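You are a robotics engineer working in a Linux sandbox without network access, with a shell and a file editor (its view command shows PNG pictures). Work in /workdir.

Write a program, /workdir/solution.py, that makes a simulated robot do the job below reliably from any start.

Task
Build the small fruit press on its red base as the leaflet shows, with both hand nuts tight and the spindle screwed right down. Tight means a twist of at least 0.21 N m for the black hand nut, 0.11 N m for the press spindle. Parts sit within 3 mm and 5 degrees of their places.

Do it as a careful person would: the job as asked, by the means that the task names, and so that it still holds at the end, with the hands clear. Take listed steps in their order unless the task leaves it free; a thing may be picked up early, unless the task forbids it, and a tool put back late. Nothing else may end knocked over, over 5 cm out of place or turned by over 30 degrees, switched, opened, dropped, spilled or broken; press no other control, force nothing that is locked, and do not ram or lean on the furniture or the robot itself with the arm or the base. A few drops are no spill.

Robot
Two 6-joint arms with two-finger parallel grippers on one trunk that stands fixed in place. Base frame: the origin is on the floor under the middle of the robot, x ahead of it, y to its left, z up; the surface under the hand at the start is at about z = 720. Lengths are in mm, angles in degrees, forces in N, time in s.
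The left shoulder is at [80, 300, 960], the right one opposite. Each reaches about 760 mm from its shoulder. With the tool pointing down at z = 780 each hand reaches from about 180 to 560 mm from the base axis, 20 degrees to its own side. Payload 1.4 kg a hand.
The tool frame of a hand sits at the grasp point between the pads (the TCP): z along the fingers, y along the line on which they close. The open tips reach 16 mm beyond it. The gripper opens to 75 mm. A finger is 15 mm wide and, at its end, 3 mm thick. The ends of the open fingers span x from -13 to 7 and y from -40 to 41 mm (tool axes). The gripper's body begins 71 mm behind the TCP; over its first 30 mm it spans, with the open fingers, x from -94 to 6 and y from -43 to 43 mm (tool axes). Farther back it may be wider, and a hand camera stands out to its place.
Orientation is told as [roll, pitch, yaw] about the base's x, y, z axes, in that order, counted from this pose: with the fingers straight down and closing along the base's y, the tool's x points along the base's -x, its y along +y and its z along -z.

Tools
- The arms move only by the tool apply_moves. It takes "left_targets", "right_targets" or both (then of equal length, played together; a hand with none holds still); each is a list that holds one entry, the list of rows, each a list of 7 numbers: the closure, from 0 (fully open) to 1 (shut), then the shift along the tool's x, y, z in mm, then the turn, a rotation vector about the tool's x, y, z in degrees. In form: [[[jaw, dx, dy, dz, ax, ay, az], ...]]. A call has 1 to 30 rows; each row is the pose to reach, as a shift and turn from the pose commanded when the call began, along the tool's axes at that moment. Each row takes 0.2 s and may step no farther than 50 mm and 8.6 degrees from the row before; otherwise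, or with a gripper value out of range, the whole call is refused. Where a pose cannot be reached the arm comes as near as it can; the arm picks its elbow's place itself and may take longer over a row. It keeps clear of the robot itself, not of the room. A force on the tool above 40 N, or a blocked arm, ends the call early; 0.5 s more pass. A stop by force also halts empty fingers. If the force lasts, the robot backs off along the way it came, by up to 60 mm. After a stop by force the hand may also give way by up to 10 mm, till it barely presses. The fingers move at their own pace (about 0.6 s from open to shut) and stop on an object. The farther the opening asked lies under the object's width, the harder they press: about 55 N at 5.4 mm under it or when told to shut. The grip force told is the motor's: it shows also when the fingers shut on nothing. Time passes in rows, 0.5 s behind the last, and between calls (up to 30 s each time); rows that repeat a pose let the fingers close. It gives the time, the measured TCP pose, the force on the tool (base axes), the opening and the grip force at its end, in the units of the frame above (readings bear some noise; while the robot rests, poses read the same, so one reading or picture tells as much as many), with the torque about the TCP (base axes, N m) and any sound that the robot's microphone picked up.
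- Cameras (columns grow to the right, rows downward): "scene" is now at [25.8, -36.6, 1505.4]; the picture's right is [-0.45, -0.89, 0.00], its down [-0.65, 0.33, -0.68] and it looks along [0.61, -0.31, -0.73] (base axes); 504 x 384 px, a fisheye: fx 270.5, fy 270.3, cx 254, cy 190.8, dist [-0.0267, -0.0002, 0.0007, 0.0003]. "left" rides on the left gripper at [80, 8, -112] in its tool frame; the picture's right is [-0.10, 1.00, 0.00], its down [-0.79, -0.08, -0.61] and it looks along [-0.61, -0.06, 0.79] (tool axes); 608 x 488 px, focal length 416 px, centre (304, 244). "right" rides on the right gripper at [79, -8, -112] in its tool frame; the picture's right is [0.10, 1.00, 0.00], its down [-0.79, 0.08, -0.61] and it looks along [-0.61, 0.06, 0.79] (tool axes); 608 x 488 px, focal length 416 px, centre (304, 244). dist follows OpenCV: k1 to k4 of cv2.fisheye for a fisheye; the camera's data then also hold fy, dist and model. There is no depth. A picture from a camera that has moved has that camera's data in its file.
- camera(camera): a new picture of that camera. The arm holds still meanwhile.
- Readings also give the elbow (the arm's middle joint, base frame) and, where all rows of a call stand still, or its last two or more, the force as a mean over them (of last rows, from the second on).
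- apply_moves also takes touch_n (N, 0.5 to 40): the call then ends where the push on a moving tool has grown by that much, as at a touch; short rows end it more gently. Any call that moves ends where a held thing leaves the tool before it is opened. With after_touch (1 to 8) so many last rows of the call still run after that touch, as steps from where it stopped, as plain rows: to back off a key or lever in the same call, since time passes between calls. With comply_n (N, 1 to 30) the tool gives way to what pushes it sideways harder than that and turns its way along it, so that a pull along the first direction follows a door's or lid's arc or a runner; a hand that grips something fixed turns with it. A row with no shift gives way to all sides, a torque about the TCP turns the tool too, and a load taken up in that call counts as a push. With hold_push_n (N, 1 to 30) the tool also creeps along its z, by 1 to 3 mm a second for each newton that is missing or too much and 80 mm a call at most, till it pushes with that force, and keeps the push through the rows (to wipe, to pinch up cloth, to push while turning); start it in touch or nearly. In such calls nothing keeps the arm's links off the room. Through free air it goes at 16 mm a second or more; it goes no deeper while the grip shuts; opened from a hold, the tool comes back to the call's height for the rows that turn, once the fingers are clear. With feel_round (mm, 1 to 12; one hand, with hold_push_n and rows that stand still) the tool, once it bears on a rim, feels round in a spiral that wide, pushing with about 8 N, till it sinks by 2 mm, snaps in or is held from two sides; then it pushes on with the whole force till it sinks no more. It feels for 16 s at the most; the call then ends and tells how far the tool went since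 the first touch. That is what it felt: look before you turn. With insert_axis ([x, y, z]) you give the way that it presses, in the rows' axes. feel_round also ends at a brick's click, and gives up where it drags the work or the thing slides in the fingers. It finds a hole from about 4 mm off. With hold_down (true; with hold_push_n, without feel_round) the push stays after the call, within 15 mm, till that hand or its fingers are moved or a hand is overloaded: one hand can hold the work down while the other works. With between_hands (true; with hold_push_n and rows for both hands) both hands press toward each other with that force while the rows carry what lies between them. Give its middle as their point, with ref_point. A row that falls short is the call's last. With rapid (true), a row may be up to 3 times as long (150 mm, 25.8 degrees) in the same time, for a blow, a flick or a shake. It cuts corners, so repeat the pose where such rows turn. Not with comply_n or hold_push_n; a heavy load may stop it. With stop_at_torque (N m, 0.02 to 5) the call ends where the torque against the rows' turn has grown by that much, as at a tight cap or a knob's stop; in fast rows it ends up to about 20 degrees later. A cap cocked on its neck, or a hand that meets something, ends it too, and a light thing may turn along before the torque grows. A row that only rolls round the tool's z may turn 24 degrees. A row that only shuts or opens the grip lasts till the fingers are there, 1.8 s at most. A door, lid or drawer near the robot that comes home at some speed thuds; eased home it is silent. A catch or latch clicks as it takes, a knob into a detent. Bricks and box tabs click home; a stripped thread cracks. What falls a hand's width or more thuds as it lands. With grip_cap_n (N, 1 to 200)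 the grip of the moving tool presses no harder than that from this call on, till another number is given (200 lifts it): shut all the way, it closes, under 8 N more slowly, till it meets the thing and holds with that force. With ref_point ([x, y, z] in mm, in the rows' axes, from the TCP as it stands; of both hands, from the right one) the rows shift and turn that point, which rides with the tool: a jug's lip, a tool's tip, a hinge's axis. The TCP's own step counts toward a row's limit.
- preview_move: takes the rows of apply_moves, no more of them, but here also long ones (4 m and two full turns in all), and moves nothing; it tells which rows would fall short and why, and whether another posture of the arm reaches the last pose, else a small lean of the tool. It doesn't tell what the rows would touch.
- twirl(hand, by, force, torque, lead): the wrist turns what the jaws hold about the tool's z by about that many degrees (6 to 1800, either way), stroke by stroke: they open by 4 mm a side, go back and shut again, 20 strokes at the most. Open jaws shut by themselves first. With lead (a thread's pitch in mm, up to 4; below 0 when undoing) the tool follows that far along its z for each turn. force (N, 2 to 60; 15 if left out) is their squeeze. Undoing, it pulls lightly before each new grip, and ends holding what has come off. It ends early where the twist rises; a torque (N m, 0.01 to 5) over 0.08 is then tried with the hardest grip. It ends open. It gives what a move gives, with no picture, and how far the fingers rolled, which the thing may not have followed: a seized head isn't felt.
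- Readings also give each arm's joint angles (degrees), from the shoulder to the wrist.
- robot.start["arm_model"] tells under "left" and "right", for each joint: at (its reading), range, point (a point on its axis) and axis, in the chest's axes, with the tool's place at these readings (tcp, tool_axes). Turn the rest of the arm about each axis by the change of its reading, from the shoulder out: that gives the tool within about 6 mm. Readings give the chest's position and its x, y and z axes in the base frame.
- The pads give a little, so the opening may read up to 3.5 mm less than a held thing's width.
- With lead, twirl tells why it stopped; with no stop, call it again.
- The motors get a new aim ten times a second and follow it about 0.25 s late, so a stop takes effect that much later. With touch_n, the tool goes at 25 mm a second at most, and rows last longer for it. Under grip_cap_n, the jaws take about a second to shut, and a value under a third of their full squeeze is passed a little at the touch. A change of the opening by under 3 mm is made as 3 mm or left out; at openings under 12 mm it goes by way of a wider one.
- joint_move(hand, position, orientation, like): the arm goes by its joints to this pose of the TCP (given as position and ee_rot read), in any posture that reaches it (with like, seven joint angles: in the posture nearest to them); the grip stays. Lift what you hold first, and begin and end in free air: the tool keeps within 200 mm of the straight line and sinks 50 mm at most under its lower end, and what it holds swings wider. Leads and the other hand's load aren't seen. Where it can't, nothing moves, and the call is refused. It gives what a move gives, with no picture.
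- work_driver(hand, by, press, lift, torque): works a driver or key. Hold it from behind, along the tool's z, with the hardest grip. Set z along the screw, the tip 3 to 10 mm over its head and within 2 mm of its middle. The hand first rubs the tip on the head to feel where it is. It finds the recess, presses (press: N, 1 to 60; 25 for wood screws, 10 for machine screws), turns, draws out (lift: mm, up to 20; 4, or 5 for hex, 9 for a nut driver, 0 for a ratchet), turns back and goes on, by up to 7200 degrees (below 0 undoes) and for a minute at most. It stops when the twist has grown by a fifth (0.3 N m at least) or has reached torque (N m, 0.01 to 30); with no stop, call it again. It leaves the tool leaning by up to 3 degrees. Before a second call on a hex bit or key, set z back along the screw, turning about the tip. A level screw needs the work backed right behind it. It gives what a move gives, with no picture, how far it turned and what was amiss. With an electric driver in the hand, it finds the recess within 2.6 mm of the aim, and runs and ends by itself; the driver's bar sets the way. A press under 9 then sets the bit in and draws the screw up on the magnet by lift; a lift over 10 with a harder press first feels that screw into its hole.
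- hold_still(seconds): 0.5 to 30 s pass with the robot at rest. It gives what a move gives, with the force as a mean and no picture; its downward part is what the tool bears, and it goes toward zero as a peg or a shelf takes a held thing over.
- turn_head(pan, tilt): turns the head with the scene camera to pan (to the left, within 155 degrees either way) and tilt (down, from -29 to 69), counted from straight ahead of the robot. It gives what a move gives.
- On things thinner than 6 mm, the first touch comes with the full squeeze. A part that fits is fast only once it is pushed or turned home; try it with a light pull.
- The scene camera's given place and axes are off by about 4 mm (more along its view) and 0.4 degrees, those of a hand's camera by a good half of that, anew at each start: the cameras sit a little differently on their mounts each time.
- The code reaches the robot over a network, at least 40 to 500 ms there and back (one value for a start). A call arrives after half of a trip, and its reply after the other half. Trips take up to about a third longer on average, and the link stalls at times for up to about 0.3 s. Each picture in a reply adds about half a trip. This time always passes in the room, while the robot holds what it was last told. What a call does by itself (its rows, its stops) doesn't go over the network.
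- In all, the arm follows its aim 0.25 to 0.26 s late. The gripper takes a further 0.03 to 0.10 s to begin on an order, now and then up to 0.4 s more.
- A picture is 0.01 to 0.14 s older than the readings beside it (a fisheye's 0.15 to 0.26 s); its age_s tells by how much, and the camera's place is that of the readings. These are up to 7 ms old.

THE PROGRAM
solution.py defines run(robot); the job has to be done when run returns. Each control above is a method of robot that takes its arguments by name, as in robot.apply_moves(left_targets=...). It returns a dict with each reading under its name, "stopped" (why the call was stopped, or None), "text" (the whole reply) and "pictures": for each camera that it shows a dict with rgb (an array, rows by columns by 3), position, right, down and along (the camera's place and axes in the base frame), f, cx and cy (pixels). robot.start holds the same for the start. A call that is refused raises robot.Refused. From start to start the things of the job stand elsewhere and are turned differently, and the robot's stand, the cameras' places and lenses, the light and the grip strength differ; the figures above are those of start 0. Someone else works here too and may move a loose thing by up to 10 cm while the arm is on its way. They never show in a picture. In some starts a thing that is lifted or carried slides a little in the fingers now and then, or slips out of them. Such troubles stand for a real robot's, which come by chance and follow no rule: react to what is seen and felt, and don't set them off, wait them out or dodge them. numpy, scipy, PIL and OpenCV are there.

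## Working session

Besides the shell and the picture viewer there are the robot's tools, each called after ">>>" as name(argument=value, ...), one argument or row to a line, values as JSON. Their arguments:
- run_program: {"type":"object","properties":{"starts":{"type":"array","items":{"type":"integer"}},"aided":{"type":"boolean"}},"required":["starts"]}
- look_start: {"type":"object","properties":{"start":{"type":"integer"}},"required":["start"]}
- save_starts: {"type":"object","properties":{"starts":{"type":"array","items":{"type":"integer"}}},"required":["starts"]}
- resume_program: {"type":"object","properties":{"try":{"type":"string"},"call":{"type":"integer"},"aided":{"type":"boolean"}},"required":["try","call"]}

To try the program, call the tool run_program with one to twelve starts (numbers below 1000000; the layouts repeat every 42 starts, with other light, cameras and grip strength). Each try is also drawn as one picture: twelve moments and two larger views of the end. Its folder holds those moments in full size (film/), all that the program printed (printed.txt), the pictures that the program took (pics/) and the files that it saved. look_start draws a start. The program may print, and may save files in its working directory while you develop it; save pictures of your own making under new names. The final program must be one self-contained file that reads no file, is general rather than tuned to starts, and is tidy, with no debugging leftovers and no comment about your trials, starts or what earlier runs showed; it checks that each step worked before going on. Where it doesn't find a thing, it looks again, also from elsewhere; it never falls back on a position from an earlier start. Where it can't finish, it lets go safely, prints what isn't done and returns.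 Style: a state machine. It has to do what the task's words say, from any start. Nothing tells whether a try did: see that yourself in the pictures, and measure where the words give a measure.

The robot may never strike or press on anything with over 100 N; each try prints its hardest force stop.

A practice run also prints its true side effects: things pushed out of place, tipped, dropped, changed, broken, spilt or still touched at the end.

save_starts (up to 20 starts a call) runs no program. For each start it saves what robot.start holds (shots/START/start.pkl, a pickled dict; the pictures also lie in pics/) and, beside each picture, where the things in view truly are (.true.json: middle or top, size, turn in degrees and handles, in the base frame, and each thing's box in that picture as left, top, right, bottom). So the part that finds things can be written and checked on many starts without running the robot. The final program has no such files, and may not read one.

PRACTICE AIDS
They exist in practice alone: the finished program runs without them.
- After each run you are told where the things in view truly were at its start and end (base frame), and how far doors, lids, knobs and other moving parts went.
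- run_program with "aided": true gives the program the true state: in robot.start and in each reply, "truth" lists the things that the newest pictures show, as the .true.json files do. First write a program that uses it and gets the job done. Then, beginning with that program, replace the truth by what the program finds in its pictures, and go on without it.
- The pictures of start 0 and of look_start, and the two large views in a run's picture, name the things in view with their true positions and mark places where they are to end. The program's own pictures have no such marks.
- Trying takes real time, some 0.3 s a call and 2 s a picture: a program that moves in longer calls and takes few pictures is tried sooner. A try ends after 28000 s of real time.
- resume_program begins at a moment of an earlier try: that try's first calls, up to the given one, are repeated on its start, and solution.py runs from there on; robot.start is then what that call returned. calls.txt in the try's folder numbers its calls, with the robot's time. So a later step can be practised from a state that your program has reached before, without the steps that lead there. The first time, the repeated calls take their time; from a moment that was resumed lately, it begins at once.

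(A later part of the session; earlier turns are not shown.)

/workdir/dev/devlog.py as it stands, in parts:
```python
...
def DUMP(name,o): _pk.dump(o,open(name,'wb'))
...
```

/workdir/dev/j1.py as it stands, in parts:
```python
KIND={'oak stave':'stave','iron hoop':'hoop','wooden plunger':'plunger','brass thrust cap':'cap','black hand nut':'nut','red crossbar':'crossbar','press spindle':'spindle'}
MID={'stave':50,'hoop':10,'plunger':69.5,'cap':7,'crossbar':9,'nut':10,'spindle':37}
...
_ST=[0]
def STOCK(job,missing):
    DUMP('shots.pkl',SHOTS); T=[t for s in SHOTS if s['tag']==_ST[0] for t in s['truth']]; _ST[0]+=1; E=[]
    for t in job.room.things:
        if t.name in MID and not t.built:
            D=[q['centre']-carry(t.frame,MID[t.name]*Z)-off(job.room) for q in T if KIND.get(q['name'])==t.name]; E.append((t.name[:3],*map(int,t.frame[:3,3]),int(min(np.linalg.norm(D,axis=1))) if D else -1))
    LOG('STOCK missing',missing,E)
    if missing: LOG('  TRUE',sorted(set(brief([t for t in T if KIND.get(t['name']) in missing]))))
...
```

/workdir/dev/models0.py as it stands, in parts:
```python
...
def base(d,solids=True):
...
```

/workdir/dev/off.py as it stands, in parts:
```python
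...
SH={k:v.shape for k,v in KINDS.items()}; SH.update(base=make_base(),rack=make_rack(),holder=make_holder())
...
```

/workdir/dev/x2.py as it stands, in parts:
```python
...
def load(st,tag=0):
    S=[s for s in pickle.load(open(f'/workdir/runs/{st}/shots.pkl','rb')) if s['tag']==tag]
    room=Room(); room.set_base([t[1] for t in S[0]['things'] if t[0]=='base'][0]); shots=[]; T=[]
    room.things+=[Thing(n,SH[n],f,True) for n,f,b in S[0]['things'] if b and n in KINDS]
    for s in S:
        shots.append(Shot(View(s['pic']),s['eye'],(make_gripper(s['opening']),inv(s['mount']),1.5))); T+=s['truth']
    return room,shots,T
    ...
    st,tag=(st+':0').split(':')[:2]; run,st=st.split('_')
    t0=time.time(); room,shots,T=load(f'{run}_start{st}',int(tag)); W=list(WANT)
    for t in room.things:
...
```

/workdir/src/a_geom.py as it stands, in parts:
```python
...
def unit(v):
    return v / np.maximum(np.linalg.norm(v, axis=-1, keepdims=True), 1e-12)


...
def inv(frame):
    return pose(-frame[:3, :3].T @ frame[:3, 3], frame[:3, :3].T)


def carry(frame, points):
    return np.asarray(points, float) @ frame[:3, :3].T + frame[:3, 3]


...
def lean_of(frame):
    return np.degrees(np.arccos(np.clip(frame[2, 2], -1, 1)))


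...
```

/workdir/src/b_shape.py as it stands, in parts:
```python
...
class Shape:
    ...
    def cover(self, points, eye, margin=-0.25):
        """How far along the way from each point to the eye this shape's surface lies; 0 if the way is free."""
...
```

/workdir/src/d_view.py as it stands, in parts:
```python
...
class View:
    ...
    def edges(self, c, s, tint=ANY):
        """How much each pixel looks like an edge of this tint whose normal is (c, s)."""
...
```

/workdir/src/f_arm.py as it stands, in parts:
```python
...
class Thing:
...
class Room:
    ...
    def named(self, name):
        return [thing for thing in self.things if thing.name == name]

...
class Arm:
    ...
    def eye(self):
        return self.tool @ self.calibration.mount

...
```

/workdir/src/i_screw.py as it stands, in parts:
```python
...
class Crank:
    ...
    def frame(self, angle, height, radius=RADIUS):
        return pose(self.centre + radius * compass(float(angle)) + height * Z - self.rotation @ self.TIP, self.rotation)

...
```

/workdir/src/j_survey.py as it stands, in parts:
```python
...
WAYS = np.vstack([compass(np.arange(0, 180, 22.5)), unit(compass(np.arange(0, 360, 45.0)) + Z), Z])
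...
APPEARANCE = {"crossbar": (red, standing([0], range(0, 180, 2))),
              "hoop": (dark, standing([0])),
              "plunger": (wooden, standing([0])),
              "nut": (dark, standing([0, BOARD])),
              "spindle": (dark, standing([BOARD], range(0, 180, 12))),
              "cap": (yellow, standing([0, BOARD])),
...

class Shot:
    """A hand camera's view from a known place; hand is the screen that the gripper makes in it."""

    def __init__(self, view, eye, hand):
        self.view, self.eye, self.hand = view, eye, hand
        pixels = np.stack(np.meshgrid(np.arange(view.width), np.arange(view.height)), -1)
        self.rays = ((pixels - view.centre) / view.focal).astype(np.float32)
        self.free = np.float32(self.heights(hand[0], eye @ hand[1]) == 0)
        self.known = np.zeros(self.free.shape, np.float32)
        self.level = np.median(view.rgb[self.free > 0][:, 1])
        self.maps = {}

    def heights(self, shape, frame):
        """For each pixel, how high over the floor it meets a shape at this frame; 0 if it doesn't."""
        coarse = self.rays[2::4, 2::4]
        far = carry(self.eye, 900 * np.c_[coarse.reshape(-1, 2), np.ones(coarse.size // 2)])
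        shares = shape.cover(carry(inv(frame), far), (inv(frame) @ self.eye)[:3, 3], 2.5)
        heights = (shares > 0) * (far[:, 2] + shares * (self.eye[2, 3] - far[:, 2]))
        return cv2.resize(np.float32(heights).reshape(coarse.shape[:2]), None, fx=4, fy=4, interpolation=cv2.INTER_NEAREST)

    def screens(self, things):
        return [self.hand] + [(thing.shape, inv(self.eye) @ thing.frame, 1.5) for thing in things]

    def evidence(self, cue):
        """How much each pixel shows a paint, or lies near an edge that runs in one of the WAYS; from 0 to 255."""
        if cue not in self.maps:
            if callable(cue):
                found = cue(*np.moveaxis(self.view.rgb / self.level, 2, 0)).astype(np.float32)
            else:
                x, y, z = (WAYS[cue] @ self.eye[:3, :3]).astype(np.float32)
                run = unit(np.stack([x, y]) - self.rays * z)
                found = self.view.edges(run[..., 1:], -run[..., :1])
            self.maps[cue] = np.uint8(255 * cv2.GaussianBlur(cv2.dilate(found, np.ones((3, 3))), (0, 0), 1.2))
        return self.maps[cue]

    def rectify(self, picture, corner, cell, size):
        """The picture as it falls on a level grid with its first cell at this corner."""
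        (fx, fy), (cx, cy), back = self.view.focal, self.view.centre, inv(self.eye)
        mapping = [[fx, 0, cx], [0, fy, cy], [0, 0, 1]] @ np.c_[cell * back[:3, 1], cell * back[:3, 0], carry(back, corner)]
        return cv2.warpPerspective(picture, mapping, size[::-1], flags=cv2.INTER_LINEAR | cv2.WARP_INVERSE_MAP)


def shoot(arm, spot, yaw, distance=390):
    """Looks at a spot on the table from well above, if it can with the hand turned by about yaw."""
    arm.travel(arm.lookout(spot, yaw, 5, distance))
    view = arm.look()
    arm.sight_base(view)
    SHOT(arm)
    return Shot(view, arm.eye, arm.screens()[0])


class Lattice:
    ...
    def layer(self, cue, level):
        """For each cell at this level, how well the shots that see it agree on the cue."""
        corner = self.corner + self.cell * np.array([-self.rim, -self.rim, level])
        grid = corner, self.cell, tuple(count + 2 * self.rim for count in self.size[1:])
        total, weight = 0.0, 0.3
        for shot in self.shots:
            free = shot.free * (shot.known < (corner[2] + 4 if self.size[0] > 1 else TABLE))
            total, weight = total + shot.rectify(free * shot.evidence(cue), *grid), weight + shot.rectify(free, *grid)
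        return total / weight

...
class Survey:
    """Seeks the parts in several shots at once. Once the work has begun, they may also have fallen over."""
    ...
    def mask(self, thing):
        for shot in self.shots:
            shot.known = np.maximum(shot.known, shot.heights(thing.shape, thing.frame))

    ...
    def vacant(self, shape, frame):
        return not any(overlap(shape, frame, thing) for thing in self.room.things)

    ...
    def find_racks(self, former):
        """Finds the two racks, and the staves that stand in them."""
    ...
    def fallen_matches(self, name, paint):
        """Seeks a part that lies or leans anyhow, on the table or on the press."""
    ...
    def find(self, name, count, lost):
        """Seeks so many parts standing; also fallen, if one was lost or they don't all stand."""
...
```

>>> run_program(
  starts=[19,20,21,22,23,24,25,26],
  aided=true,
)

```text
start 19: the program ran to its end; ended at 3116 s after 1087 calls; force stops 3, the hardest at 42 N; side effects: berry stave5 on the floor; picture: runs/033_start19/film.png
truly, at the start (base frame, mm): brass thrust cap middle [373.0, 248.0, 733.0], turned -101.0 degrees; oak stave middle [393.0, 118.0, 778.0], turned -1.0 degrees; oak stave middle [436.0, 118.0, 778.0], turned -1.0 degrees; iron hoop middle [400.0, -377.0, 730.0], turned -82.0 degrees; oak stave middle [479.0, 117.0, 778.0], turned -1.0 degrees; oak stave middle [522.0, 117.0, 778.0], turned -1.0 degrees; wooden plunger middle [574.0, -364.0, 789.0], turned -68.0 degrees; oak stave middle [446.0, -242.0, 778.0], turned -1.0 degrees; oak stave middle [489.0, -243.0, 778.0], turned -1.0 degrees; oak stave middle [565.0, 116.0, 778.0], turned -1.0 degrees; oak stave middle [532.0, -244.0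, 778.0], turned -1.0 degrees; oak stave middle [575.0, -244.0, 778.0], turned -1.0 degrees; oak stave middle [403.0, -242.0, 778.0], turned -1.0 degrees; red crossbar middle [324.0, -50.0, 729.0], turned -98.0 degrees; black hand nut middle [430.0, 225.0, 736.0], turned -101.0 degrees; black hand nut middle [491.0, 238.0, 736.0], turned -101.0 degrees
truly, at the end (base frame, mm): brass thrust cap middle [419.0, 76.0, 735.0], turned -4.0 degrees; oak stave middle [404.0, 129.0, 778.0], turned 5.0 degrees; oak stave middle [527.0, -96.0, 796.0], turned 144.0 degrees; iron hoop middle [400.0, -377.0, 730.0], turned -82.0 degrees; oak stave middle [490.0, 138.0, 778.0], turned 5.0 degrees; oak stave middle [525.0, 206.0, 743.0], turned 9.0 degrees; wooden plunger middle [474.0, -60.0, 815.0], turned -32.0 degrees; oak stave middle [446.0, -242.0, 778.0], turned -1.0 degrees; oak stave middle [642.0, -77.0, 726.0], turned 100.0 degrees; oak stave middle [1227.0, 1153.0, 6.0], turned -111.0 degrees; oak stave middle [532.0, -244.0, 778.0], turned -1.0 degrees; oak stave middle [575.0, -244.0, 778.0], turned -1.0 degrees; oak stave middle [403.0, -242.0, 778.0], turned -1.0 degrees; red crossbar middle [475.0, -57.0, 904.0], turned -90.0 degrees; black hand nut middle [475.0, 47.0, 932.0], turned 148.0 degrees; black hand nut middle [499.0, 95.0, 735.0], turned -179.0 degrees
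The press is built.
[('stave', 'FAIL'), ('stave', 'ok'), ('plunger', 'ok'), ('cap', 'FAIL'), ('crossbar', 'ok'), ('nut', 'ok'), ('spindle', 'FAIL')]

start 20: the program ran to its end; ended at 3915 s after 1211 calls; force stops 0; side effects: none; picture: runs/033_start20/film.png
truly, at the start (base frame, mm): brass thrust cap middle [298.0, 236.0, 733.0], turned -90.0 degrees; oak stave middle [379.0, 135.0, 778.0], turned -1.0 degrees; oak stave middle [422.0, 134.0, 778.0], turned -1.0 degrees; iron hoop middle [370.0, -380.0, 730.0], turned -91.0 degrees; oak stave middle [465.0, 134.0, 778.0], turned -1.0 degrees; oak stave middle [508.0, 133.0, 778.0], turned -1.0 degrees; wooden plunger middle [629.0, -363.0, 789.0], turned -105.0 degrees; oak stave middle [447.0, -239.0, 778.0], turned 5.0 degrees; oak stave middle [490.0, -235.0, 778.0], turned 5.0 degrees; oak stave middle [551.0, 132.0, 778.0], turned -1.0 degrees; oak stave middle [533.0, -232.0, 778.0], turned 5.0 degrees; oak stave middle [576.0, -228.0, 778.0], turned 5.0 degrees; oak stave middle [405.0, -242.0, 778.0], turned 5.0 degrees; red crossbar middle [303.0, 17.0, 729.0], turned -94.0 degrees; black hand nut middle [358.0, 224.0, 736.0], turned -90.0 degrees; black hand nut middle [416.0, 248.0, 736.0], turned -90.0 degrees
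truly, at the end (base frame, mm): brass thrust cap middle [283.0, 178.0, 735.0], turned 132.0 degrees; oak stave middle [527.0, -96.0, 796.0], turned 144.0 degrees; oak stave middle [402.0, 133.0, 778.0], turned 1.0 degrees; iron hoop middle [370.0, -380.0, 730.0], turned -91.0 degrees; oak stave middle [440.0, 138.0, 778.0], turned 0.0 degrees; oak stave middle [499.0, 200.0, 743.0], turned -14.0 degrees; wooden plunger middle [474.0, -60.0, 815.0], turned -69.0 degrees; oak stave middle [445.0, -239.0, 778.0], turned 5.0 degrees; oak stave middle [531.0, 135.0, 778.0], turned -1.0 degrees; oak stave middle [527.0, -21.0, 796.0], turned 36.0 degrees; oak stave middle [578.0, -228.0, 778.0], turned 5.0 degrees; oak stave middle [408.0, -242.0, 778.0], turned 5.0 degrees; red crossbar middle [474.0, -59.0, 904.0], turned -90.0 degrees; black hand nut middle [365.0, 268.0, 741.0], turned -115.0 degrees; black hand nut middle [475.0, -163.0, 931.0], turned -176.0 degrees; press spindle middle [474.0, -59.0, 938.0], turned -109.0 degrees
The press is built.
[('stave', 'ok'), ('stave', 'ok'), ('plunger', 'ok'), ('cap', 'FAIL'), ('crossbar', 'ok'), ('nut', 'ok'), ('spindle', 'ok')]

start 21: the simulator could not run this start; take another

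start 22: the simulator could not run this start; take another

start 23: the simulator could not run this start; take another

start 24: the simulator could not run this start; take another

start 25: the program did not end by itself; ended at 257 s after 123 calls; force stops 0; side effects: none; picture: runs/033_start25/film.png
truly, at the start (base frame, mm): brass thrust cap middle [325.0, 207.0, 733.0], turned -89.0 degrees; oak stave middle [379.0, 110.0, 778.0], turned 3.0 degrees; oak stave middle [422.0, 112.0, 778.0], turned 3.0 degrees; iron hoop middle [427.0, -372.0, 730.0], turned -91.0 degrees; oak stave middle [465.0, 114.0, 778.0], turned 3.0 degrees; oak stave middle [508.0, 116.0, 778.0], turned 3.0 degrees; wooden plunger middle [646.0, -365.0, 789.0], turned -117.0 degrees; oak stave middle [445.0, -228.0, 778.0], turned 1.0 degrees; oak stave middle [488.0, -227.0, 778.0], turned 1.0 degrees; oak stave middle [551.0, 118.0, 778.0], turned 3.0 degrees; oak stave middle [531.0, -226.0, 778.0], turned 1.0 degrees; oak stave middle [574.0, -225.0, 778.0], turned 1.0 degrees; oak stave middle [402.0, -228.0, 778.0], turned 1.0 degrees; red crossbar middle [328.0, -87.0, 729.0], turned -89.0 degrees; black hand nut middle [385.0, 196.0, 736.0], turned -89.0 degrees; black hand nut middle [442.0, 220.0, 736.0], turned -89.0 degrees
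truly, at the end (base frame, mm): brass thrust cap middle [325.0, 207.0, 733.0], turned -89.0 degrees; oak stave middle [378.0, 110.0, 778.0], turned 3.0 degrees; oak stave middle [605.0, 35.0, 737.0], turned 180.0 degrees; iron hoop middle [427.0, -372.0, 730.0], turned -91.0 degrees; oak stave middle [464.0, 114.0, 778.0], turned 3.0 degrees; oak stave middle [507.0, 116.0, 778.0], turned 3.0 degrees; wooden plunger middle [646.0, -365.0, 789.0], turned -117.0 degrees; oak stave middle [445.0, -228.0, 778.0], turned 1.0 degrees; oak stave middle [488.0, -227.0, 778.0], turned 1.0 degrees; oak stave middle [550.0, 118.0, 778.0], turned 3.0 degrees; oak stave middle [531.0, -226.0, 778.0], turned 1.0 degrees; oak stave middle [574.0, -225.0, 778.0], turned 1.0 degrees; oak stave middle [402.0, -228.0, 778.0], turned 1.0 degrees; red crossbar middle [328.0, -87.0, 729.0], turned -89.0 degrees; black hand nut middle [385.0, 196.0, 736.0], turned -89.0 degrees; black hand nut middle [442.0, 220.0, 736.0], turned -89.0 degrees

start 26: the simulator could not run this start; take another
```

```bash
cd /workdir; free -m; dmesg 2>/dev/null | tail -3; for s in 21 22 23 24 25 26; do echo == $s; tail -3 runs/033_start$s/log.txt | cut -c1-200; cat runs/033_start$s/printed.txt | tail -3; done; for s in 19 20; do echo == $s; grep -E "MOVE|DROPPED|MEET|TROUBLE|GIVEUP|DONE|STOCK|TRUE|SLID|REGRIP" runs/033_start$s/log.txt | cut -c1-210 | sed -E 's/\[\(.*//' ; done
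```

```text
               total        used        free      shared  buff/cache   available
Mem:            3984         294        3769          13          90        3690
Swap:              0           0           0
== 21
970    exam [ 250.61 -237.37  720.  ] 0.0 50 124 0.37 1.0
970    exam [ 255.61 -204.87  720.  ] 10.0 41 138 0.27 1.0
971    exam [250.61 -24.87 720.  ] 0.0 78 246 0.3 1.0
== 22
502    exam [ 517.31 -244.64  728.  ] 0.02 349 359 0.94 0.99
503    exam [ 560.31 -244.62  728.  ] 0.02 425 433 0.96 0.94
503   rack [ 474.31 -244.65  720.  ] 1734.5 [0, 1, 3, 4, 5]
== 23
502    exam [532.18 125.92 720.  ] -3.0 2872 3798 0.75 0.97
503    exam [531.67 126.9  720.  ] -3.24 126 301 0.4 0.91
908    exam [445.81 131.77 728.  ] -3.24 594 638 0.91 0.99
== 24
499    exam [ 246.04 -110.08  726.  ] 0.0 51 154 0.31 0.88
500    exam [248.54 -80.08 720.  ] 0.0 54 150 0.33 0.72
500   find spindle
== 25
372    exam [507.92 112.52 728.  ] 2.61 632 645 0.96 0.99
373    exam [550.87 114.48 728.  ] 2.61 513 536 0.94 1.0
373   rack [464.96 110.56 720.  ] 2006.0 [0, 1, 3, 4, 5]
== 26
480    exam [ 545.13 -577.85  720.  ] 0.0 34 184 0.17 0.38
480    exam [ 552.63 -560.35  720.  ] 0.0 37 203 0.17 0.32
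482   find plunger
== 19
171 STOCK missing [] 
252 MOVE stave right 12.44 (31, 30) [ 496.16 -246.29  728.  ] 0.0 [533.49 -23.86 746.  ] 0.0
275 DROPPED stave row 16 of 20 [533.61 -24.59 889.21]
277 TROUBLE the right hand has lost the stave
1038 STOCK missing [] 
1040 MOVE stave left -inf (31, 0) [654.82 -30.52 724.22] 89.38 [533.49 -23.86 746.  ] 0.0
1040 TROUBLE the stave is out of reach
1154 STOCK missing [] 
1157 MOVE stave left -inf (31, 0) [653.91 -30.21 724.96] 89.53 [533.49 -23.86 746.  ] 0.0
1157 TROUBLE the stave is out of reach
1266 STOCK missing [] 
1267 MOVE stave left -inf (31, 0) [653.96 -30.24 724.84] 89.61 [533.49 -23.86 746.  ] 0.0
1267 TROUBLE the stave is out of reach
1399 STOCK missing [] 
1401 MOVE stave left -inf (31, 0) [654.35 -30.48 724.55] 89.57 [533.49 -23.86 746.  ] 0.0
1401 TROUBLE the stave is out of reach
1519 STOCK missing [] 
1521 MOVE stave left -inf (31, 0) [654.03 -30.32 724.97] 89.61 [533.49 -23.86 746.  ] 0.0
1521 TROUBLE the stave is out of reach
1653 STOCK missing [] 
1656 MOVE stave left -inf (31, 0) [654.1  -30.16 724.78] 89.58 [533.49 -23.86 746.  ] 0.0
1656 TROUBLE the stave is out of reach
1787 STOCK missing [] 
1789 MOVE stave left -inf (31, 0) [654.08 -30.4  724.78] 89.54 [533.49 -23.86 746.  ] 0.0
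1789 TROUBLE the stave is out of reach
1925 STOCK missing [] 
1927 MOVE stave left -inf (31, 0) [654.12 -30.38 724.78] 89.49 [533.49 -23.86 746.  ] 0.0
1927 TROUBLE the stave is out of reach
2065 STOCK missing [] 
2068 MOVE stave left -inf (31, 0) [654.09 -30.33 724.75] 89.63 [533.49 -23.86 746.  ] 0.0
2068 TROUBLE the stave is out of reach
2200 STOCK missing [] 
2202 MOVE stave left -inf (31, 0) [654.5  -30.4  724.52] 89.28 [533.49 -23.86 746.  ] 0.0
2202 TROUBLE the stave is out of reach
2319 STOCK missing [] 
2321 MOVE stave left -inf (31, 0) [653.76 -30.2  725.15] 89.68 [533.49 -23.86 746.  ] 0.0
2321 TROUBLE the stave is out of reach
2438 STOCK missing [] 
2441 MOVE stave left -inf (31, 0) [654.5  -30.45 724.39] 89.31 [533.49 -23.86 746.  ] 0.0
2441 TROUBLE the stave is out of reach
2572 STOCK missing [] 
2574 MOVE stave left -inf (31, 0) [654.17 -30.34 724.78] 89.52 [533.49 -23.86 746.  ] 0.0
2574 TROUBLE the stave is out of reach
2712 STOCK missing [] 
2715 MOVE stave left -inf (31, 0) [654.05 -30.25 724.83] 89.49 [533.49 -23.86 746.  ] 0.0
2715 TROUBLE the stave is out of reach
2872 STOCK missing [] 
2874 MOVE stave left -inf (31, 0) [654.12 -30.58 724.61] 89.28 [533.49 -23.86 746.  ] 0.0
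2874 TROUBLE the stave is out of reach
2874 GIVEUP ['the stave is out of reach', 'the stave is out of reach', 'the stave is out of reach']
2877 MOVE stave right 8.93 (31, 35) [442.23 114.4  728.  ] 0.0 [533.57 -99.09 746.  ] 0.0
2925 DROPPED stave row 5 of 20 [ 423.51   64.89 1048.96]
2927 TROUBLE the right hand has lost the stave
3135 STOCK missing [] 
3140 MOVE stave left 14.71 (31, 300) [458.54 148.5  732.48] 90.88 False 0
3188 MEET left 7.08 (31, 35, array([347.8 ,  36.62, 993.01]), np.float64(138.37478514864733))
3273 DONE ('stave', 'ok', 10)
3273 MOVE plunger right 3.16 (28, 20) [ 581.89 -366.97  719.54] 0.0 [481.75 -61.53 746.  ] 0.0
3293 DROPPED plunger row 4 of 23 [ 547.51 -288.53 1032.04]
3295 TROUBLE the right hand has lost the plunger
3427 STOCK missing [] 
3427 MOVE plunger right 2.06 (28, 25) [ 621.44 -370.3   719.38] 0.09 [481.75 -61.53 746.  ] 0.0
3508 DONE ('plunger', 'ok', 10)
3509 MOVE cap left 15.27 (30, 30) [379.06 244.08 725.54] 0.0 [481.75 -61.53 875.3 ] 0.0
3544 DROPPED cap row 11 of 24 [ 436.11   17.96 1091.6 ]
3547 TROUBLE the left hand has lost the cap
3708 STOCK missing [] 
3712 MOVE cap right 13.73 (30, 255) [ 623.21 -102.62  738.67] 135.49 False 0
3738 TROUBLE the cap is not where it was
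3747 TROUBLE the right arm was stopped: stopped in row 5 (right hand): the force on the tool passed its limit at 42 N (the readings are from after the stop); the commanded pose is now the measured one
3832 STOCK missing [] 
3840 MOVE cap left 16.47 (30, 285) [ 395.9  -240.19  759.15] 119.63 False 0
3860 TROUBLE the left arm was stopped: out of reach
3935 STOCK missing [] 
3943 MOVE cap left 13.24 (30, 120) [ 390.   -235.68  741.76] 65.47 False 0
3962 TROUBLE the left arm was stopped: out of reach
4049 STOCK missing [] 
4058 MOVE cap left 13.51 (30, 120) [ 389.98 -235.67  742.13] 64.32 False 0
4081 TROUBLE the left arm was stopped: out of reach
4157 STOCK missing [] 
4163 MOVE cap right -86.96 (30, 105) [ 611.57 -105.84  735.05] 42.24 False 0
4163 TROUBLE the cap is out of reach
4163 GIVEUP ['the left arm was stopped: out of reach', 'the left arm was stopped: out of reach', 'the cap is out of reach']
4163 MOVE crossbar right 10.66 (34, 30) [330.86 -53.51 719.1 ] 0.0 [481.75 -61.53 895.  ] 0.0
4206 DROPPED crossbar row 1 of 16 [401.39 -47.03 879.18]
4208 TROUBLE the right hand has lost the crossbar
4396 STOCK missing [] 
4396 MOVE crossbar right 7.41 (34, 35) [337.08 -62.03 719.15] 0.0 [481.75 -61.53 895.  ] 0.0
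4496 DONE ('crossbar', 'ok', 10)
4497 MOVE nut left 19.11 (32, 40) [497.24 234.96 726.02] 0.0 [481.64  43.47 913.  ] 140.0
4527 DROPPED nut row 6 of 13 [ 472.64   61.39 1007.81]
4530 TROUBLE the left hand has lost the nut
4672 STOCK missing [] 
4673 MOVE nut left -27.68 (32, 45) [512.83  68.98 736.58] 25.4 [481.64  43.47 913.  ] 140.0
4692 TROUBLE the left arm was stopped: stopped in row 5 (left hand): the force on the tool passed its limit at 40 N (the readings are from after the stop); the commanded pose is now the measured one
4782 STOCK missing ['nut'] 
4782   TRUE 
4909 STOCK missing [] 
4911 MOVE nut left -27.81 (32, 45) [512.41  68.98 736.43] 25.32 [481.64  43.47 913.  ] 140.0
4939 TROUBLE the left arm was stopped: stopped in row 6 (left hand): the force on the tool passed its limit at 40 N (the readings are from after the stop); the commanded pose is now the measured one
5010 STOCK missing [] 
5012 MOVE nut left 18.8 (32, 40) [436.1  222.14 725.76] 0.0 [481.64  43.47 913.  ] 140.0
5077 DONE ('nut', 'ok', 12)
5078 MOVE spindle left 7.4 (28, 40) [565.85 210.44 725.17] 0.0 [481.75 -61.53 890.3 ] 80.0
5102 DROPPED spindle row 6 of 16 [ 528.9    35.77 1012.41]
5105 TROUBLE the left hand has lost the spindle
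5339 STOCK missing ['spindle', 'stave', 'stave'] 
5339   TRUE 
5662 STOCK missing ['spindle', 'stave', 'stave'] 
5662   TRUE 
6002 STOCK missing ['spindle', 'stave', 'stave'] 
6002   TRUE 
6002 GIVEUP ['', 'the left hand has lost the spindle', 'no spindle is in sight']
== 20
175 STOCK missing [] 
265 MOVE stave right 13.1 (31, 25) [ 492.26 -230.72  728.  ] 0.0 [528.87 -16.57 746.  ] 0.0
286 DROPPED stave row 12 of 18 [524.04 -18.1  927.77]
288 TROUBLE the right hand has lost the stave
1040 STOCK missing ['stave'] 
1040   TRUE 
1224 STOCK missing ['stave'] 
1224   TRUE 
1426 STOCK missing ['stave'] 
1426   TRUE 
1429 MOVE stave right 13.11 (31, 25) [ 535.16 -227.5   728.  ] 0.0 [528.87 -16.57 746.  ] 0.0
1502 DONE ('stave', 'ok', 1)
1505 MOVE stave right 10.91 (31, 30) [381.15 139.62 728.  ] 0.0 [528.75 -91.81 746.  ] 0.0
1532 DROPPED stave row 11 of 17 [520.69 -92.3  925.14]
1535 TROUBLE the right hand has lost the stave
1723 STOCK missing ['stave'] 
1723   TRUE 
1936 STOCK missing ['stave'] 
1936   TRUE 
2175 STOCK missing ['stave'] 
2175   TRUE 
2191 MOVE stave left 17.53 (31, 105) [447.75 -32.65 751.44] 73.61 False 0
2229 MEET left 8.27 (31, 30, array([376.71,  10.88, 992.42]), np.float64(136.41102229878837))
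2317 DONE ('stave', 'ok', 10)
2318 MOVE plunger right 2.05 (28, 25) [ 631.05 -358.85  720.42] 0.0 [477.03 -54.11 746.  ] 0.0
2337 DROPPED plunger row 11 of 24 [ 459.46 -138.16 1120.47]
2340 TROUBLE the right hand has lost the plunger
2609 STOCK missing ['stave', 'stave'] 
2609   TRUE 
2947 STOCK missing ['stave', 'stave'] 
2947   TRUE 
3269 STOCK missing ['stave', 'stave'] 
3269   TRUE 
3270 MOVE plunger right 4.65 (28, 20) [ 525.19 -277.38  737.28] 20.36 [477.03 -54.11 746.  ] 0.0
3358 DONE ('plunger', 'ok', 10)
3359 MOVE cap right 16.86 (30, 25) [300.58 240.61 725.78] 0.0 [477.03 -54.11 875.3 ] 0.0
3387 DROPPED cap row 4 of 21 [378.74 161.85 919.87]
3390 TROUBLE the right hand has lost the cap
3610 STOCK missing ['stave', 'stave'] 
3610   TRUE 
3857 STOCK missing ['stave', 'stave'] 
3857   TRUE 
4103 STOCK missing ['stave', 'stave'] 
4103   TRUE 
4117 MOVE cap left 15.48 (30, 255) [280.21 178.25 733.4 ] 87.72 False 0
4139 TROUBLE the left arm was stopped: out of reach
4250 STOCK missing ['stave', 'stave'] 
4250   TRUE 
4452 STOCK missing ['stave', 'stave'] 
4452   TRUE 
4648 STOCK missing ['stave', 'stave'] 
4648   TRUE 
4664 MOVE cap right 15.39 (30, 135) [280.09 178.22 733.71] 88.05 False 0
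4687 TROUBLE the cap is not where it was
4809 STOCK missing ['stave', 'stave'] 
4809   TRUE 
5003 STOCK missing ['stave', 'stave'] 
5003   TRUE 
5193 STOCK missing ['stave', 'stave'] 
5193   TRUE 
5208 MOVE cap left 15.39 (30, 255) [280.06 178.07 733.59] 88.08 False 0
5232 TROUBLE the left arm was stopped: out of reach
5363 STOCK missing ['stave', 'stave'] 
5363   TRUE 
5607 STOCK missing ['stave', 'stave'] 
5607   TRUE 
5858 STOCK missing ['stave', 'stave'] 
5858   TRUE 
5879 MOVE cap right 15.22 (30, 135) [280.15 178.13 733.67] 88.0 False 0
5911 TROUBLE the cap is not where it was
6063 STOCK missing ['stave', 'stave'] 
6063   TRUE 
6233 STOCK missing ['stave', 'stave'] 
6233   TRUE 
6447 STOCK missing ['stave', 'stave'] 
6447   TRUE 
6460 MOVE cap left 15.65 (30, 255) [280.06 178.15 733.92] 88.22 False 0
6481 TROUBLE the left arm was stopped: out of reach
6613 STOCK missing ['stave', 'stave'] 
6613   TRUE 
6798 STOCK missing ['stave', 'stave'] 
6798   TRUE 
7000 STOCK missing ['stave', 'stave'] 
7000   TRUE 
7015 MOVE cap left 15.63 (30, 255) [280.   178.14 733.58] 88.09 False 0
7044 TROUBLE the left arm was stopped: out of reach
7044 GIVEUP ['the cap is not where it was', 'the left arm was stopped: out of reach', 'the left arm was stopped: out of reach']
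7044 MOVE crossbar right 11.51 (34, 25) [305.26  20.94 718.91] 0.0 [477.03 -54.11 895.  ] 0.0
7078 DROPPED crossbar row 2 of 18 [386.14  17.38 868.68]
7081 TROUBLE the right hand has lost the crossbar
7344 STOCK missing ['stave', 'stave'] 
7344   TRUE 
7678 STOCK missing ['stave', 'stave'] 
7678   TRUE 
7925 STOCK missing ['stave', 'stave'] 
7925   TRUE 
7925 MOVE crossbar right 8.59 (34, 20) [328.33  12.04 718.42] 0.63 [477.03 -54.11 895.  ] 0.0
8015 DONE ('crossbar', 'ok', 10)
8017 MOVE nut right 19.36 (32, 30) [362.96 228.59 725.82] 0.0 [ 476.87 -159.11  913.  ] 160.0
8041 DROPPED nut row 5 of 23 [ 351.42  204.91 1006.88]
8043 TROUBLE the right hand has lost the nut
8214 STOCK missing ['stave', 'stave'] 
8214   TRUE 
8430 STOCK missing ['stave', 'stave'] 
8430   TRUE 
8630 STOCK missing ['nut', 'stave', 'stave'] 
8630   TRUE 
8631 MOVE nut right 20.24 (32, 45) [418.71 251.76 725.68] 0.0 [ 476.87 -159.11  913.  ] 160.0
8716 DONE ('nut', 'ok', 10)
8716 MOVE spindle left 7.29 (28, 40) [489.88 239.47 725.4 ] 0.0 [477.03 -54.11 890.3 ] 80.0
8740 DROPPED spindle row 8 of 19 [ 485.7    24.31 1066.32]
8742 TROUBLE the left hand has lost the spindle
8963 STOCK missing ['stave', 'stave', 'stave', 'stave'] 
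8963   TRUE 
9261 STOCK missing ['stave', 'stave', 'stave', 'stave'] 
9261   TRUE 
9554 STOCK missing ['stave', 'stave', 'stave', 'stave'] 
9554   TRUE 
9558 MOVE spindle left 14.33 (12, 225) [482.78 138.95 768.57] 121.11 False 0
9603 SLID
9604 MEET left 3.52 (28, 25, array([ 430.15,    8.78, 1012.88]), np.float64(115.2043498037705))
9625 SLID
9658 SLID
9682 DONE ('spindle', 'ok', 10)
```

```bash
cd /workdir
grep -n -A14 "^4117 MOVE" runs/033_start20/log.txt | cut -c1-330; grep -n -A12 "^4664 MOVE" runs/033_start20/log.txt | cut -c1-230; grep -A16 "^4673 MOVE" runs/033_start19/log.txt | cut -c1-230; grep -A9 "^3840 MOVE" runs/033_start19/log.txt | cut -c1-330; grep -A12 "^3712 MOVE" runs/033_start19/log.txt | cut -c1-230
```

```text
2647:4117 MOVE cap left 15.48 (30, 255) [280.21 178.25 733.4 ] 87.72 False 0
2648-4117 STATE fetch t 1531.9 call 522
2649-4133   route 1 6.87 [45.   21.49]
2650-4138   fit cap [-2.42  0.27  0.32  0.41 -0.08  0.  ] [39] [0.72]
2651-      -> f028
2652-4139   TEXT 526 left hand out of reach, approached as far as the arm can: row 2 (row 2: the arm would meet the robot's body; short by 15.0 mm and 0.0 degrees)
2653-4139 STOP None ["left hand out of reach, approached as far as the arm can: row 2 (row 2: the arm would meet the robot's body; short by 15.0 mm and 0.0 degrees)"]
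2654-4139 TROUBLE the left arm was stopped: out of reach
2655-4139 STATE recover t 1572.0 call 526
2656-4141 STATE survey t 1575.0 call 528
2657-4142   route 4 2.0 [-38.31  45.  ]
2658-4150   route 1 13.63 [45. 45.]
2659-4153   base right [-0.24 -0.34  0.41 -0.07 -0.15  0.12] [420] [0.84]
2660-4154   route 1 20.88 [45.   39.63]
2661-4157   base right [-0.03  0.12 -0.13 -0.    0.    0.01] [417] [0.85]
3240:4664 MOVE cap right 15.39 (30, 135) [280.09 178.22 733.71] 88.05 False 0
3241-4664 STATE fetch t 1770.5 call 586
3242-4665   route 3 5.51 [38.16 45.  ]
3243-4681   route 10 4.78 [45.   13.14]
3244-4687   fit cap [0. 0. 0. 0. 0. 0.] [0] [0.]
3245-      -> f029
3246-4687 TROUBLE the cap is not where it was
3247-4687 STATE recover t 1815.7 call 591
3248-4691 STATE survey t 1824.0 call 595
3249-4693   route 2 2.0 [-12.15  45.  ]
3250-4698   route 1 13.48 [45. 45.]
3251-4701   base right [ 0.25 -0.44  0.39 -0.05  0.01 -0.02] [413] [0.84]
3252-4701   route 1 20.88 [45.   39.63]
4673 MOVE nut left -27.68 (32, 45) [512.83  68.98 736.58] 25.4 [481.64  43.47 913.  ] 140.0
4673 STATE fetch t 2516.1 call 894
4687   TEXT 895 stops so far: 1, the hardest at 42 N
4687   route 1 2.0 [45.    1.41]
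4689   TEXT 896 stops so far: 1, the hardest at 42 N
4690   fit nut [ 1.89 -1.52 -1.54  0.98  0.85  0.  ] [69] [0.82]
      -> f033
4692   TEXT 898 stops so far: 2, the hardest at 42 N
4692   TEXT 898 stopped in row 5 (left hand): the force on the tool passed its limit at 40 N (the readings are from after the stop); the commanded pose is now the measured one
4692 STOP stopped in row 5 (left hand): the force on the tool passed its limit at 40 N (the readings are from after the stop); the commanded pose is now the measured one []
4692 TROUBLE the left arm was stopped: stopped in row 5 (left hand): the force on the tool passed its limit at 40 N (the readings are from after the stop); the commanded pose is now the measured one
4692 STATE recover t 2553.6 call 898
4693   TEXT 899 stops so far: 2, the hardest at 42 N
4694   TEXT 900 stops so far: 2, the hardest at 42 N
4696   TEXT 901 stops so far: 2, the hardest at 42 N
4698   TEXT 902 stops so far: 2, the hardest at 42 N
4698 STATE survey t 2560.0 call 902
3840 MOVE cap left 16.47 (30, 285) [ 395.9  -240.19  759.15] 119.63 False 0
3840 STATE fetch t 1914.1 call 678
3857   TEXT 679 stops so far: 1, the hardest at 42 N
3857   route 7 1.02 [45.   25.55]
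3860   TEXT 680 left hand out of reach, approached as far as the arm can: row 19 (row 19: the arm would meet the robot's body; short by 9.0 mm and 0.0 degrees)
3860   TEXT 680 stops so far: 1, the hardest at 42 N
3860 STOP None ["left hand out of reach, approached as far as the arm can: row 19 (row 19: the arm would meet the robot's body; short by 9.0 mm and 0.0 degrees)"]
3860 TROUBLE the left arm was stopped: out of reach
3860 STATE recover t 1951.0 call 680
3861   TEXT 681 stops so far: 1, the hardest at 42 N
3712 MOVE cap right 13.73 (30, 255) [ 623.21 -102.62  738.67] 135.49 False 0
3712 STATE fetch t 1813.1 call 642
3712   route 3 7.33 [45. 45.]
3731   route 4 2.29 [45.    3.17]
3735   fit cap [-1.14  8.44  0.54  0.21 -0.01 -0.  ] [50] [0.77]
      -> f022
3738   fit cap [-0.18 -0.08 -1.5   0.19 -0.32  0.  ] [16] [0.47]
      -> f023
3738 TROUBLE the cap is not where it was
3738 STATE recover t 1856.9 call 648
3744 STATE survey t 1864.3 call 652
3746   route 1 2.0 [-68.95  45.  ]
3747   TEXT 654 stops so far: 1, the hardest at 42 N
```

View /workdir/runs/033_start19/film.png

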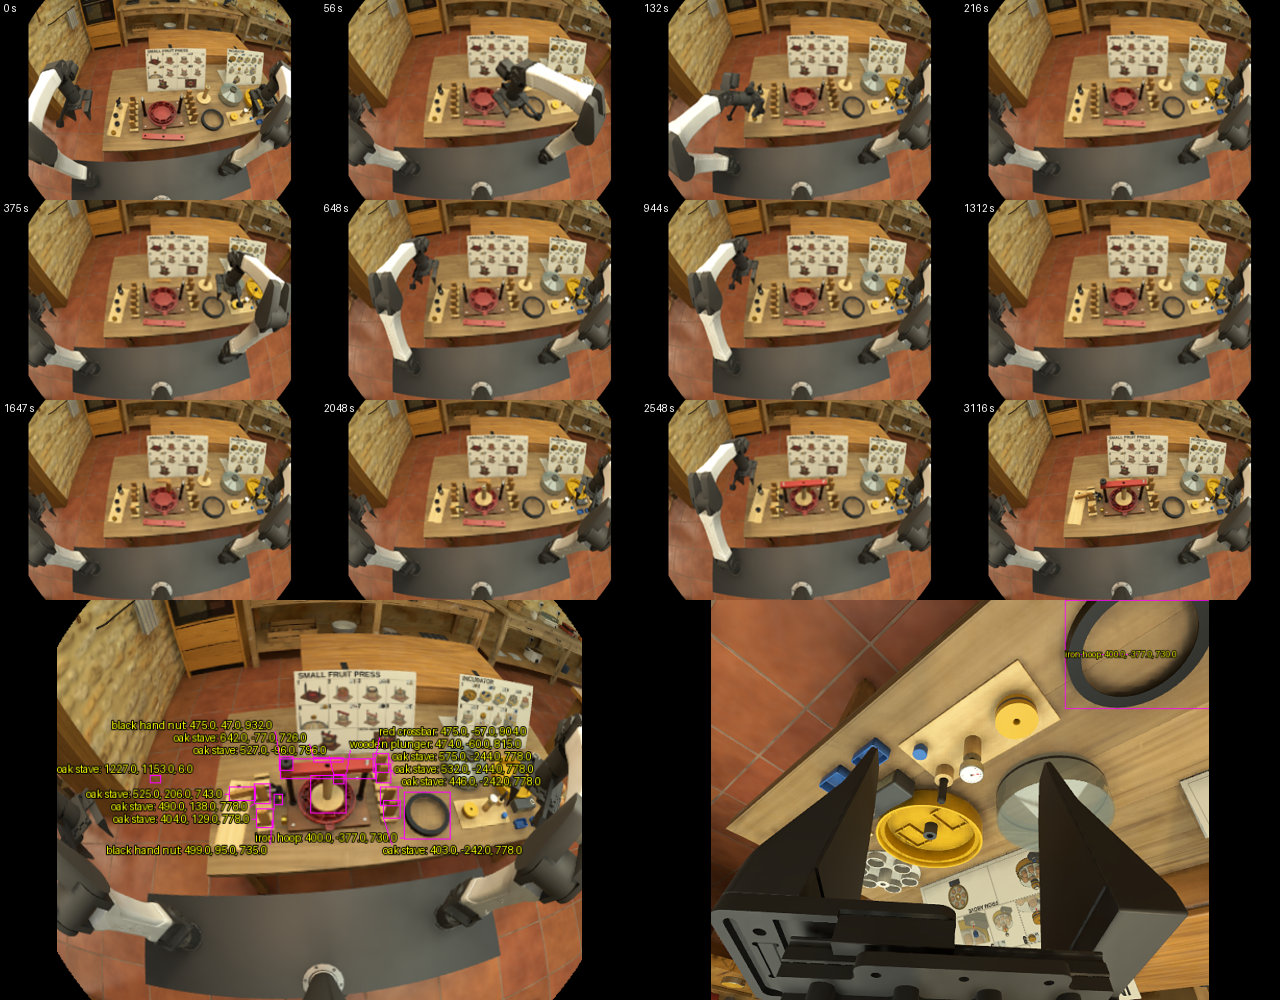

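```bash
cd /workdir && python3 - <<'E'
def sub(f,a,b):
    s=open(f).read(); assert s.count(a)==1,(f,a,s.count(a)); open(f,'w').write(s.replace(a,b))
def cut(f,a,b,new):
    s=open(f).read(); i=s.index(a); j=s.index(b,i) if b else len(s); open(f,'w').write(s[:i]+new+s[j:])
F='src/j_survey.py'
cut(F,'class Shot:','def shoot(','''class Shot:
    """A hand camera's view from a known place; hand is the screen that the gripper makes in it.

    Its maps have half the picture's size. They tell where the gripper leaves it free, how high known things
    stand in it, and, from 0 to 255, how much it shows a paint or an edge that runs in one of the WAYS.
    """

    def __init__(self, view, eye, hand):
        self.view, self.eye, self.hand = view, eye, hand
        self.free = np.float32(self.heights(hand[0], eye @ hand[1]) == 0)
        self.known = np.zeros(self.free.shape, np.float32)
        self.level = np.median(view.rgb[::2, ::2, 1][self.free > 0])
        self.evidence, rays = {}, self.rays(1)
        for cue in (dark, red, yellow, wooden, *range(len(WAYS))):
            if callable(cue):
                found = np.float32(cue(*np.moveaxis(view.rgb / self.level, 2, 0)))
            else:
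                x, y, z = np.float32(WAYS[cue] @ eye[:3, :3])
                run = unit(np.stack([x, y]) - rays * z)
                found = view.edges(run[..., 1:], -run[..., :1])
            found = cv2.GaussianBlur(cv2.dilate(found, np.ones((3, 3))), (0, 0), 0.9)
            self.evidence[cue] = np.uint8(255 * cv2.resize(found, self.free.shape[::-1], interpolation=cv2.INTER_AREA))
        view.maps.clear()

    def rays(self, step):
        """The slopes of the rays through every so many pixels."""
        pixels = np.meshgrid(np.arange(0, self.view.width, step), np.arange(0, self.view.height, step))
        return np.float32((np.stack(pixels, -1) + (step - 1) / 2 - self.view.centre) / self.view.focal)

    def heights(self, shape, frame):
        """A map of how high over the floor the rays meet a shape at this frame; 0 where they don't."""
        rays = self.rays(4)
        far = carry(self.eye, 900 * np.c_[rays.reshape(-1, 2), np.ones(rays.size // 2)])
        shares = shape.cover(carry(inv(frame), far), (inv(frame) @ self.eye)[:3, 3], 2.5)
        heights = (shares > 0) * (far[:, 2] + shares * (self.eye[2, 3] - far[:, 2]))
        return np.float32(heights).reshape(rays.shape[:2]).repeat(2, 0).repeat(2, 1)

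    def screens(self, things):
        return [self.hand] + [(thing.shape, inv(self.eye) @ thing.frame, 1.5) for thing in things]

    def rectify(self, picture, corner, cell, size):
        """A map as it falls on a level grid with its first cell at this corner."""
        (fx, fy), (cx, cy), back = self.view.focal / 2, self.view.centre / 2 - 0.25, inv(self.eye)
        mapping = [[fx, 0, cx], [0, fy, cy], [0, 0, 1]] @ np.c_[cell * back[:3, 1], cell * back[:3, 0], carry(back, corner)]
        return cv2.warpPerspective(picture, mapping, size[::-1], flags=cv2.INTER_LINEAR | cv2.WARP_INVERSE_MAP)


''')
sub(F,"shot.evidence(cue)","shot.evidence[cue]")
sub('dev/j1.py',"DUMP('shots.pkl',SHOTS); T=[t for s in SHOTS if s['tag']==_ST[0] for t in s['truth']]; _ST[0]+=1; E=[]","DUMP('shots%d.pkl'%_ST[0],SHOTS); T=[t for s in SHOTS for t in s['truth']]; SHOTS.clear(); _ST[0]+=1; E=[]")
E
cd dev; cat > split.py <<'E'
import pickle,glob,sys,os
for f in glob.glob('/workdir/runs/*/shots.pkl'):
    try: S=pickle.load(open(f,'rb'))
    except Exception as e: print(f,e); continue
    for t in {s['tag'] for s in S}: pickle.dump([s for s in S if s['tag']==t],open(f.replace('shots.pkl','shots%d.pkl'%t),'wb'))
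    os.remove(f)
E
python3 split.py; sed -i "s|S=\[s for s in pickle.load(open(f'/workdir/runs/{st}/shots.pkl','rb')) if s\['tag'\]==tag\]|S=pickle.load(open(f'/workdir/runs/{st}/shots{tag}.pkl','rb'))|" x2.py; df -h /workdir | tail -1
cat > x6.py <<'E'
# fallen-part search on saved shots: x6.py 033_20:1:stave ...
from x2 import *
import resource
for arg in sys.argv[1:]:
    st,tag,name=arg.split(':'); run,st=st.split('_'); t0=time.time()
    room,shots,T=load(f'{run}_start{st}',int(tag)); off=np.r_[(475,-58)-room.base.frame[:2,3],0]
    S=pickle.load(open(f'/workdir/runs/{run}_start{st}/shots{tag}.pkl','rb'))
    olds=[Thing(n,SH[n],f) for n,f,b in S[0]['things'] if n in('rack','holder')]; room.things+=olds; del S
    sv=Survey(room,shots,True); room.things[:]=[t for t in room.things if t.built]
    for t in room.things: sv.mask(t)
    sv.find_racks([t.frame for t in olds if t.name=='rack'])
    for n in APPEARANCE:
        if n==name: break
        c={'nut':2}.get(n,1)-len(room.named(n)); sv.begun=False
        if c>0: sv.find(n,c,None)
    t1=time.time(); M=sv.fallen_matches(name,APPEARANCE[name][0])
    TT={tuple(q['centre']):q['tilt'] for q in T if KIND.get(q['name'])==name}; C=np.array(list(TT) or [[0,0,0]])-off
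    print(arg,len(shots),'shots %.0f+%.0f s'%(t1-t0,time.time()-t1),resource.getrusage(0).ru_maxrss//1024,'MB; true',[(*map(int,c),t) for c,t in TT.items() if name!='stave' or t>3])
    for m in sorted(M,key=lambda m:-m.merit)[:5]:
        c=carry(m.frame,MID[name]*Z); print('    ',(c+off).astype(int),'lean %d'%lean_of(m.frame),'merit %d share %.2f'%(m.merit,m.share),'err %.0f'%np.linalg.norm(C-c,axis=1).min(),'' if sv.vacant(SH[name],m.frame) else 'overlap',flush=True)
E
python3 - <<'E'
import re
for s in (19,20):
    tag=0;last=''
    for l in open(f'/workdir/runs/033_start{s}/log.txt'):
        if 'DROPPED' in l: print(s,tag,l.split()[2],end='; ')
        if 'STOCK' in l: tag+=1
E
(python3 x6.py 033_19:1:stave 033_19:16:stave 033_19:18:cap 033_19:24:nut > /tmp/a.txt 2>&1 & python3 x6.py 033_20:1:stave 033_20:4:stave 033_20:10:cap > /tmp/b.txt 2>&1; wait); cat /tmp/a.txt /tmp/b.txt
```

```text
/dev/vda        252G  5.6G   76G   7% /
19 1 stave; 19 16 stave; 19 17 plunger; 19 18 cap; 19 23 crossbar; 19 24 nut; 19 28 spindle; 20 1 stave; 20 4 stave; 20 7 plunger; 20 10 cap; 20 28 crossbar; 20 31 nut; 20 34 spindle; Traceback (most recent call last):
  File "/workdir/dev/x6.py", line 6, in <module>
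    room,shots,T=load(f'{run}_start{st}',int(tag)); off=np.r_[(475,-58)-room.base.frame[:2,3],0]
                 ~~~~^^^^^^^^^^^^^^^^^^^^^^^^^^^^^
  File "/workdir/dev/x2.py", line 5, in load
    S=pickle.load(open(f'/workdir/runs/{st}/shots{tag}.pkl','rb'))
                  ~~~~^^^^^^^^^^^^^^^^^^^^^^^^^^^^^^^^^^^^^^^^^^^
FileNotFoundError: [Errno 2] No such file or directory: '/workdir/runs/033_start19/shots1.pkl'
Traceback (most recent call last):
  File "/workdir/dev/x6.py", line 6, in <module>
    room,shots,T=load(f'{run}_start{st}',int(tag)); off=np.r_[(475,-58)-room.base.frame[:2,3],0]
                 ~~~~^^^^^^^^^^^^^^^^^^^^^^^^^^^^^
  File "/workdir/dev/x2.py", line 5, in load
    S=pickle.load(open(f'/workdir/runs/{st}/shots{tag}.pkl','rb'))
                  ~~~~^^^^^^^^^^^^^^^^^^^^^^^^^^^^^^^^^^^^^^^^^^^
FileNotFoundError: [Errno 2] No such file or directory: '/workdir/runs/033_start20/shots1.pkl'Traceback (most recent call last):
  File "/workdir/dev/split.py", line 5, in <module>
    for t in {s['tag'] for s in S}: pickle.dump([s for s in S if s['tag']==t],open(f.replace('shots.pkl','shots%d.pkl'%t),'wb'))
                                                                                                         ~~~~~~~~~~~~~^~
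TypeError: %d format: a real number is required, not str
```

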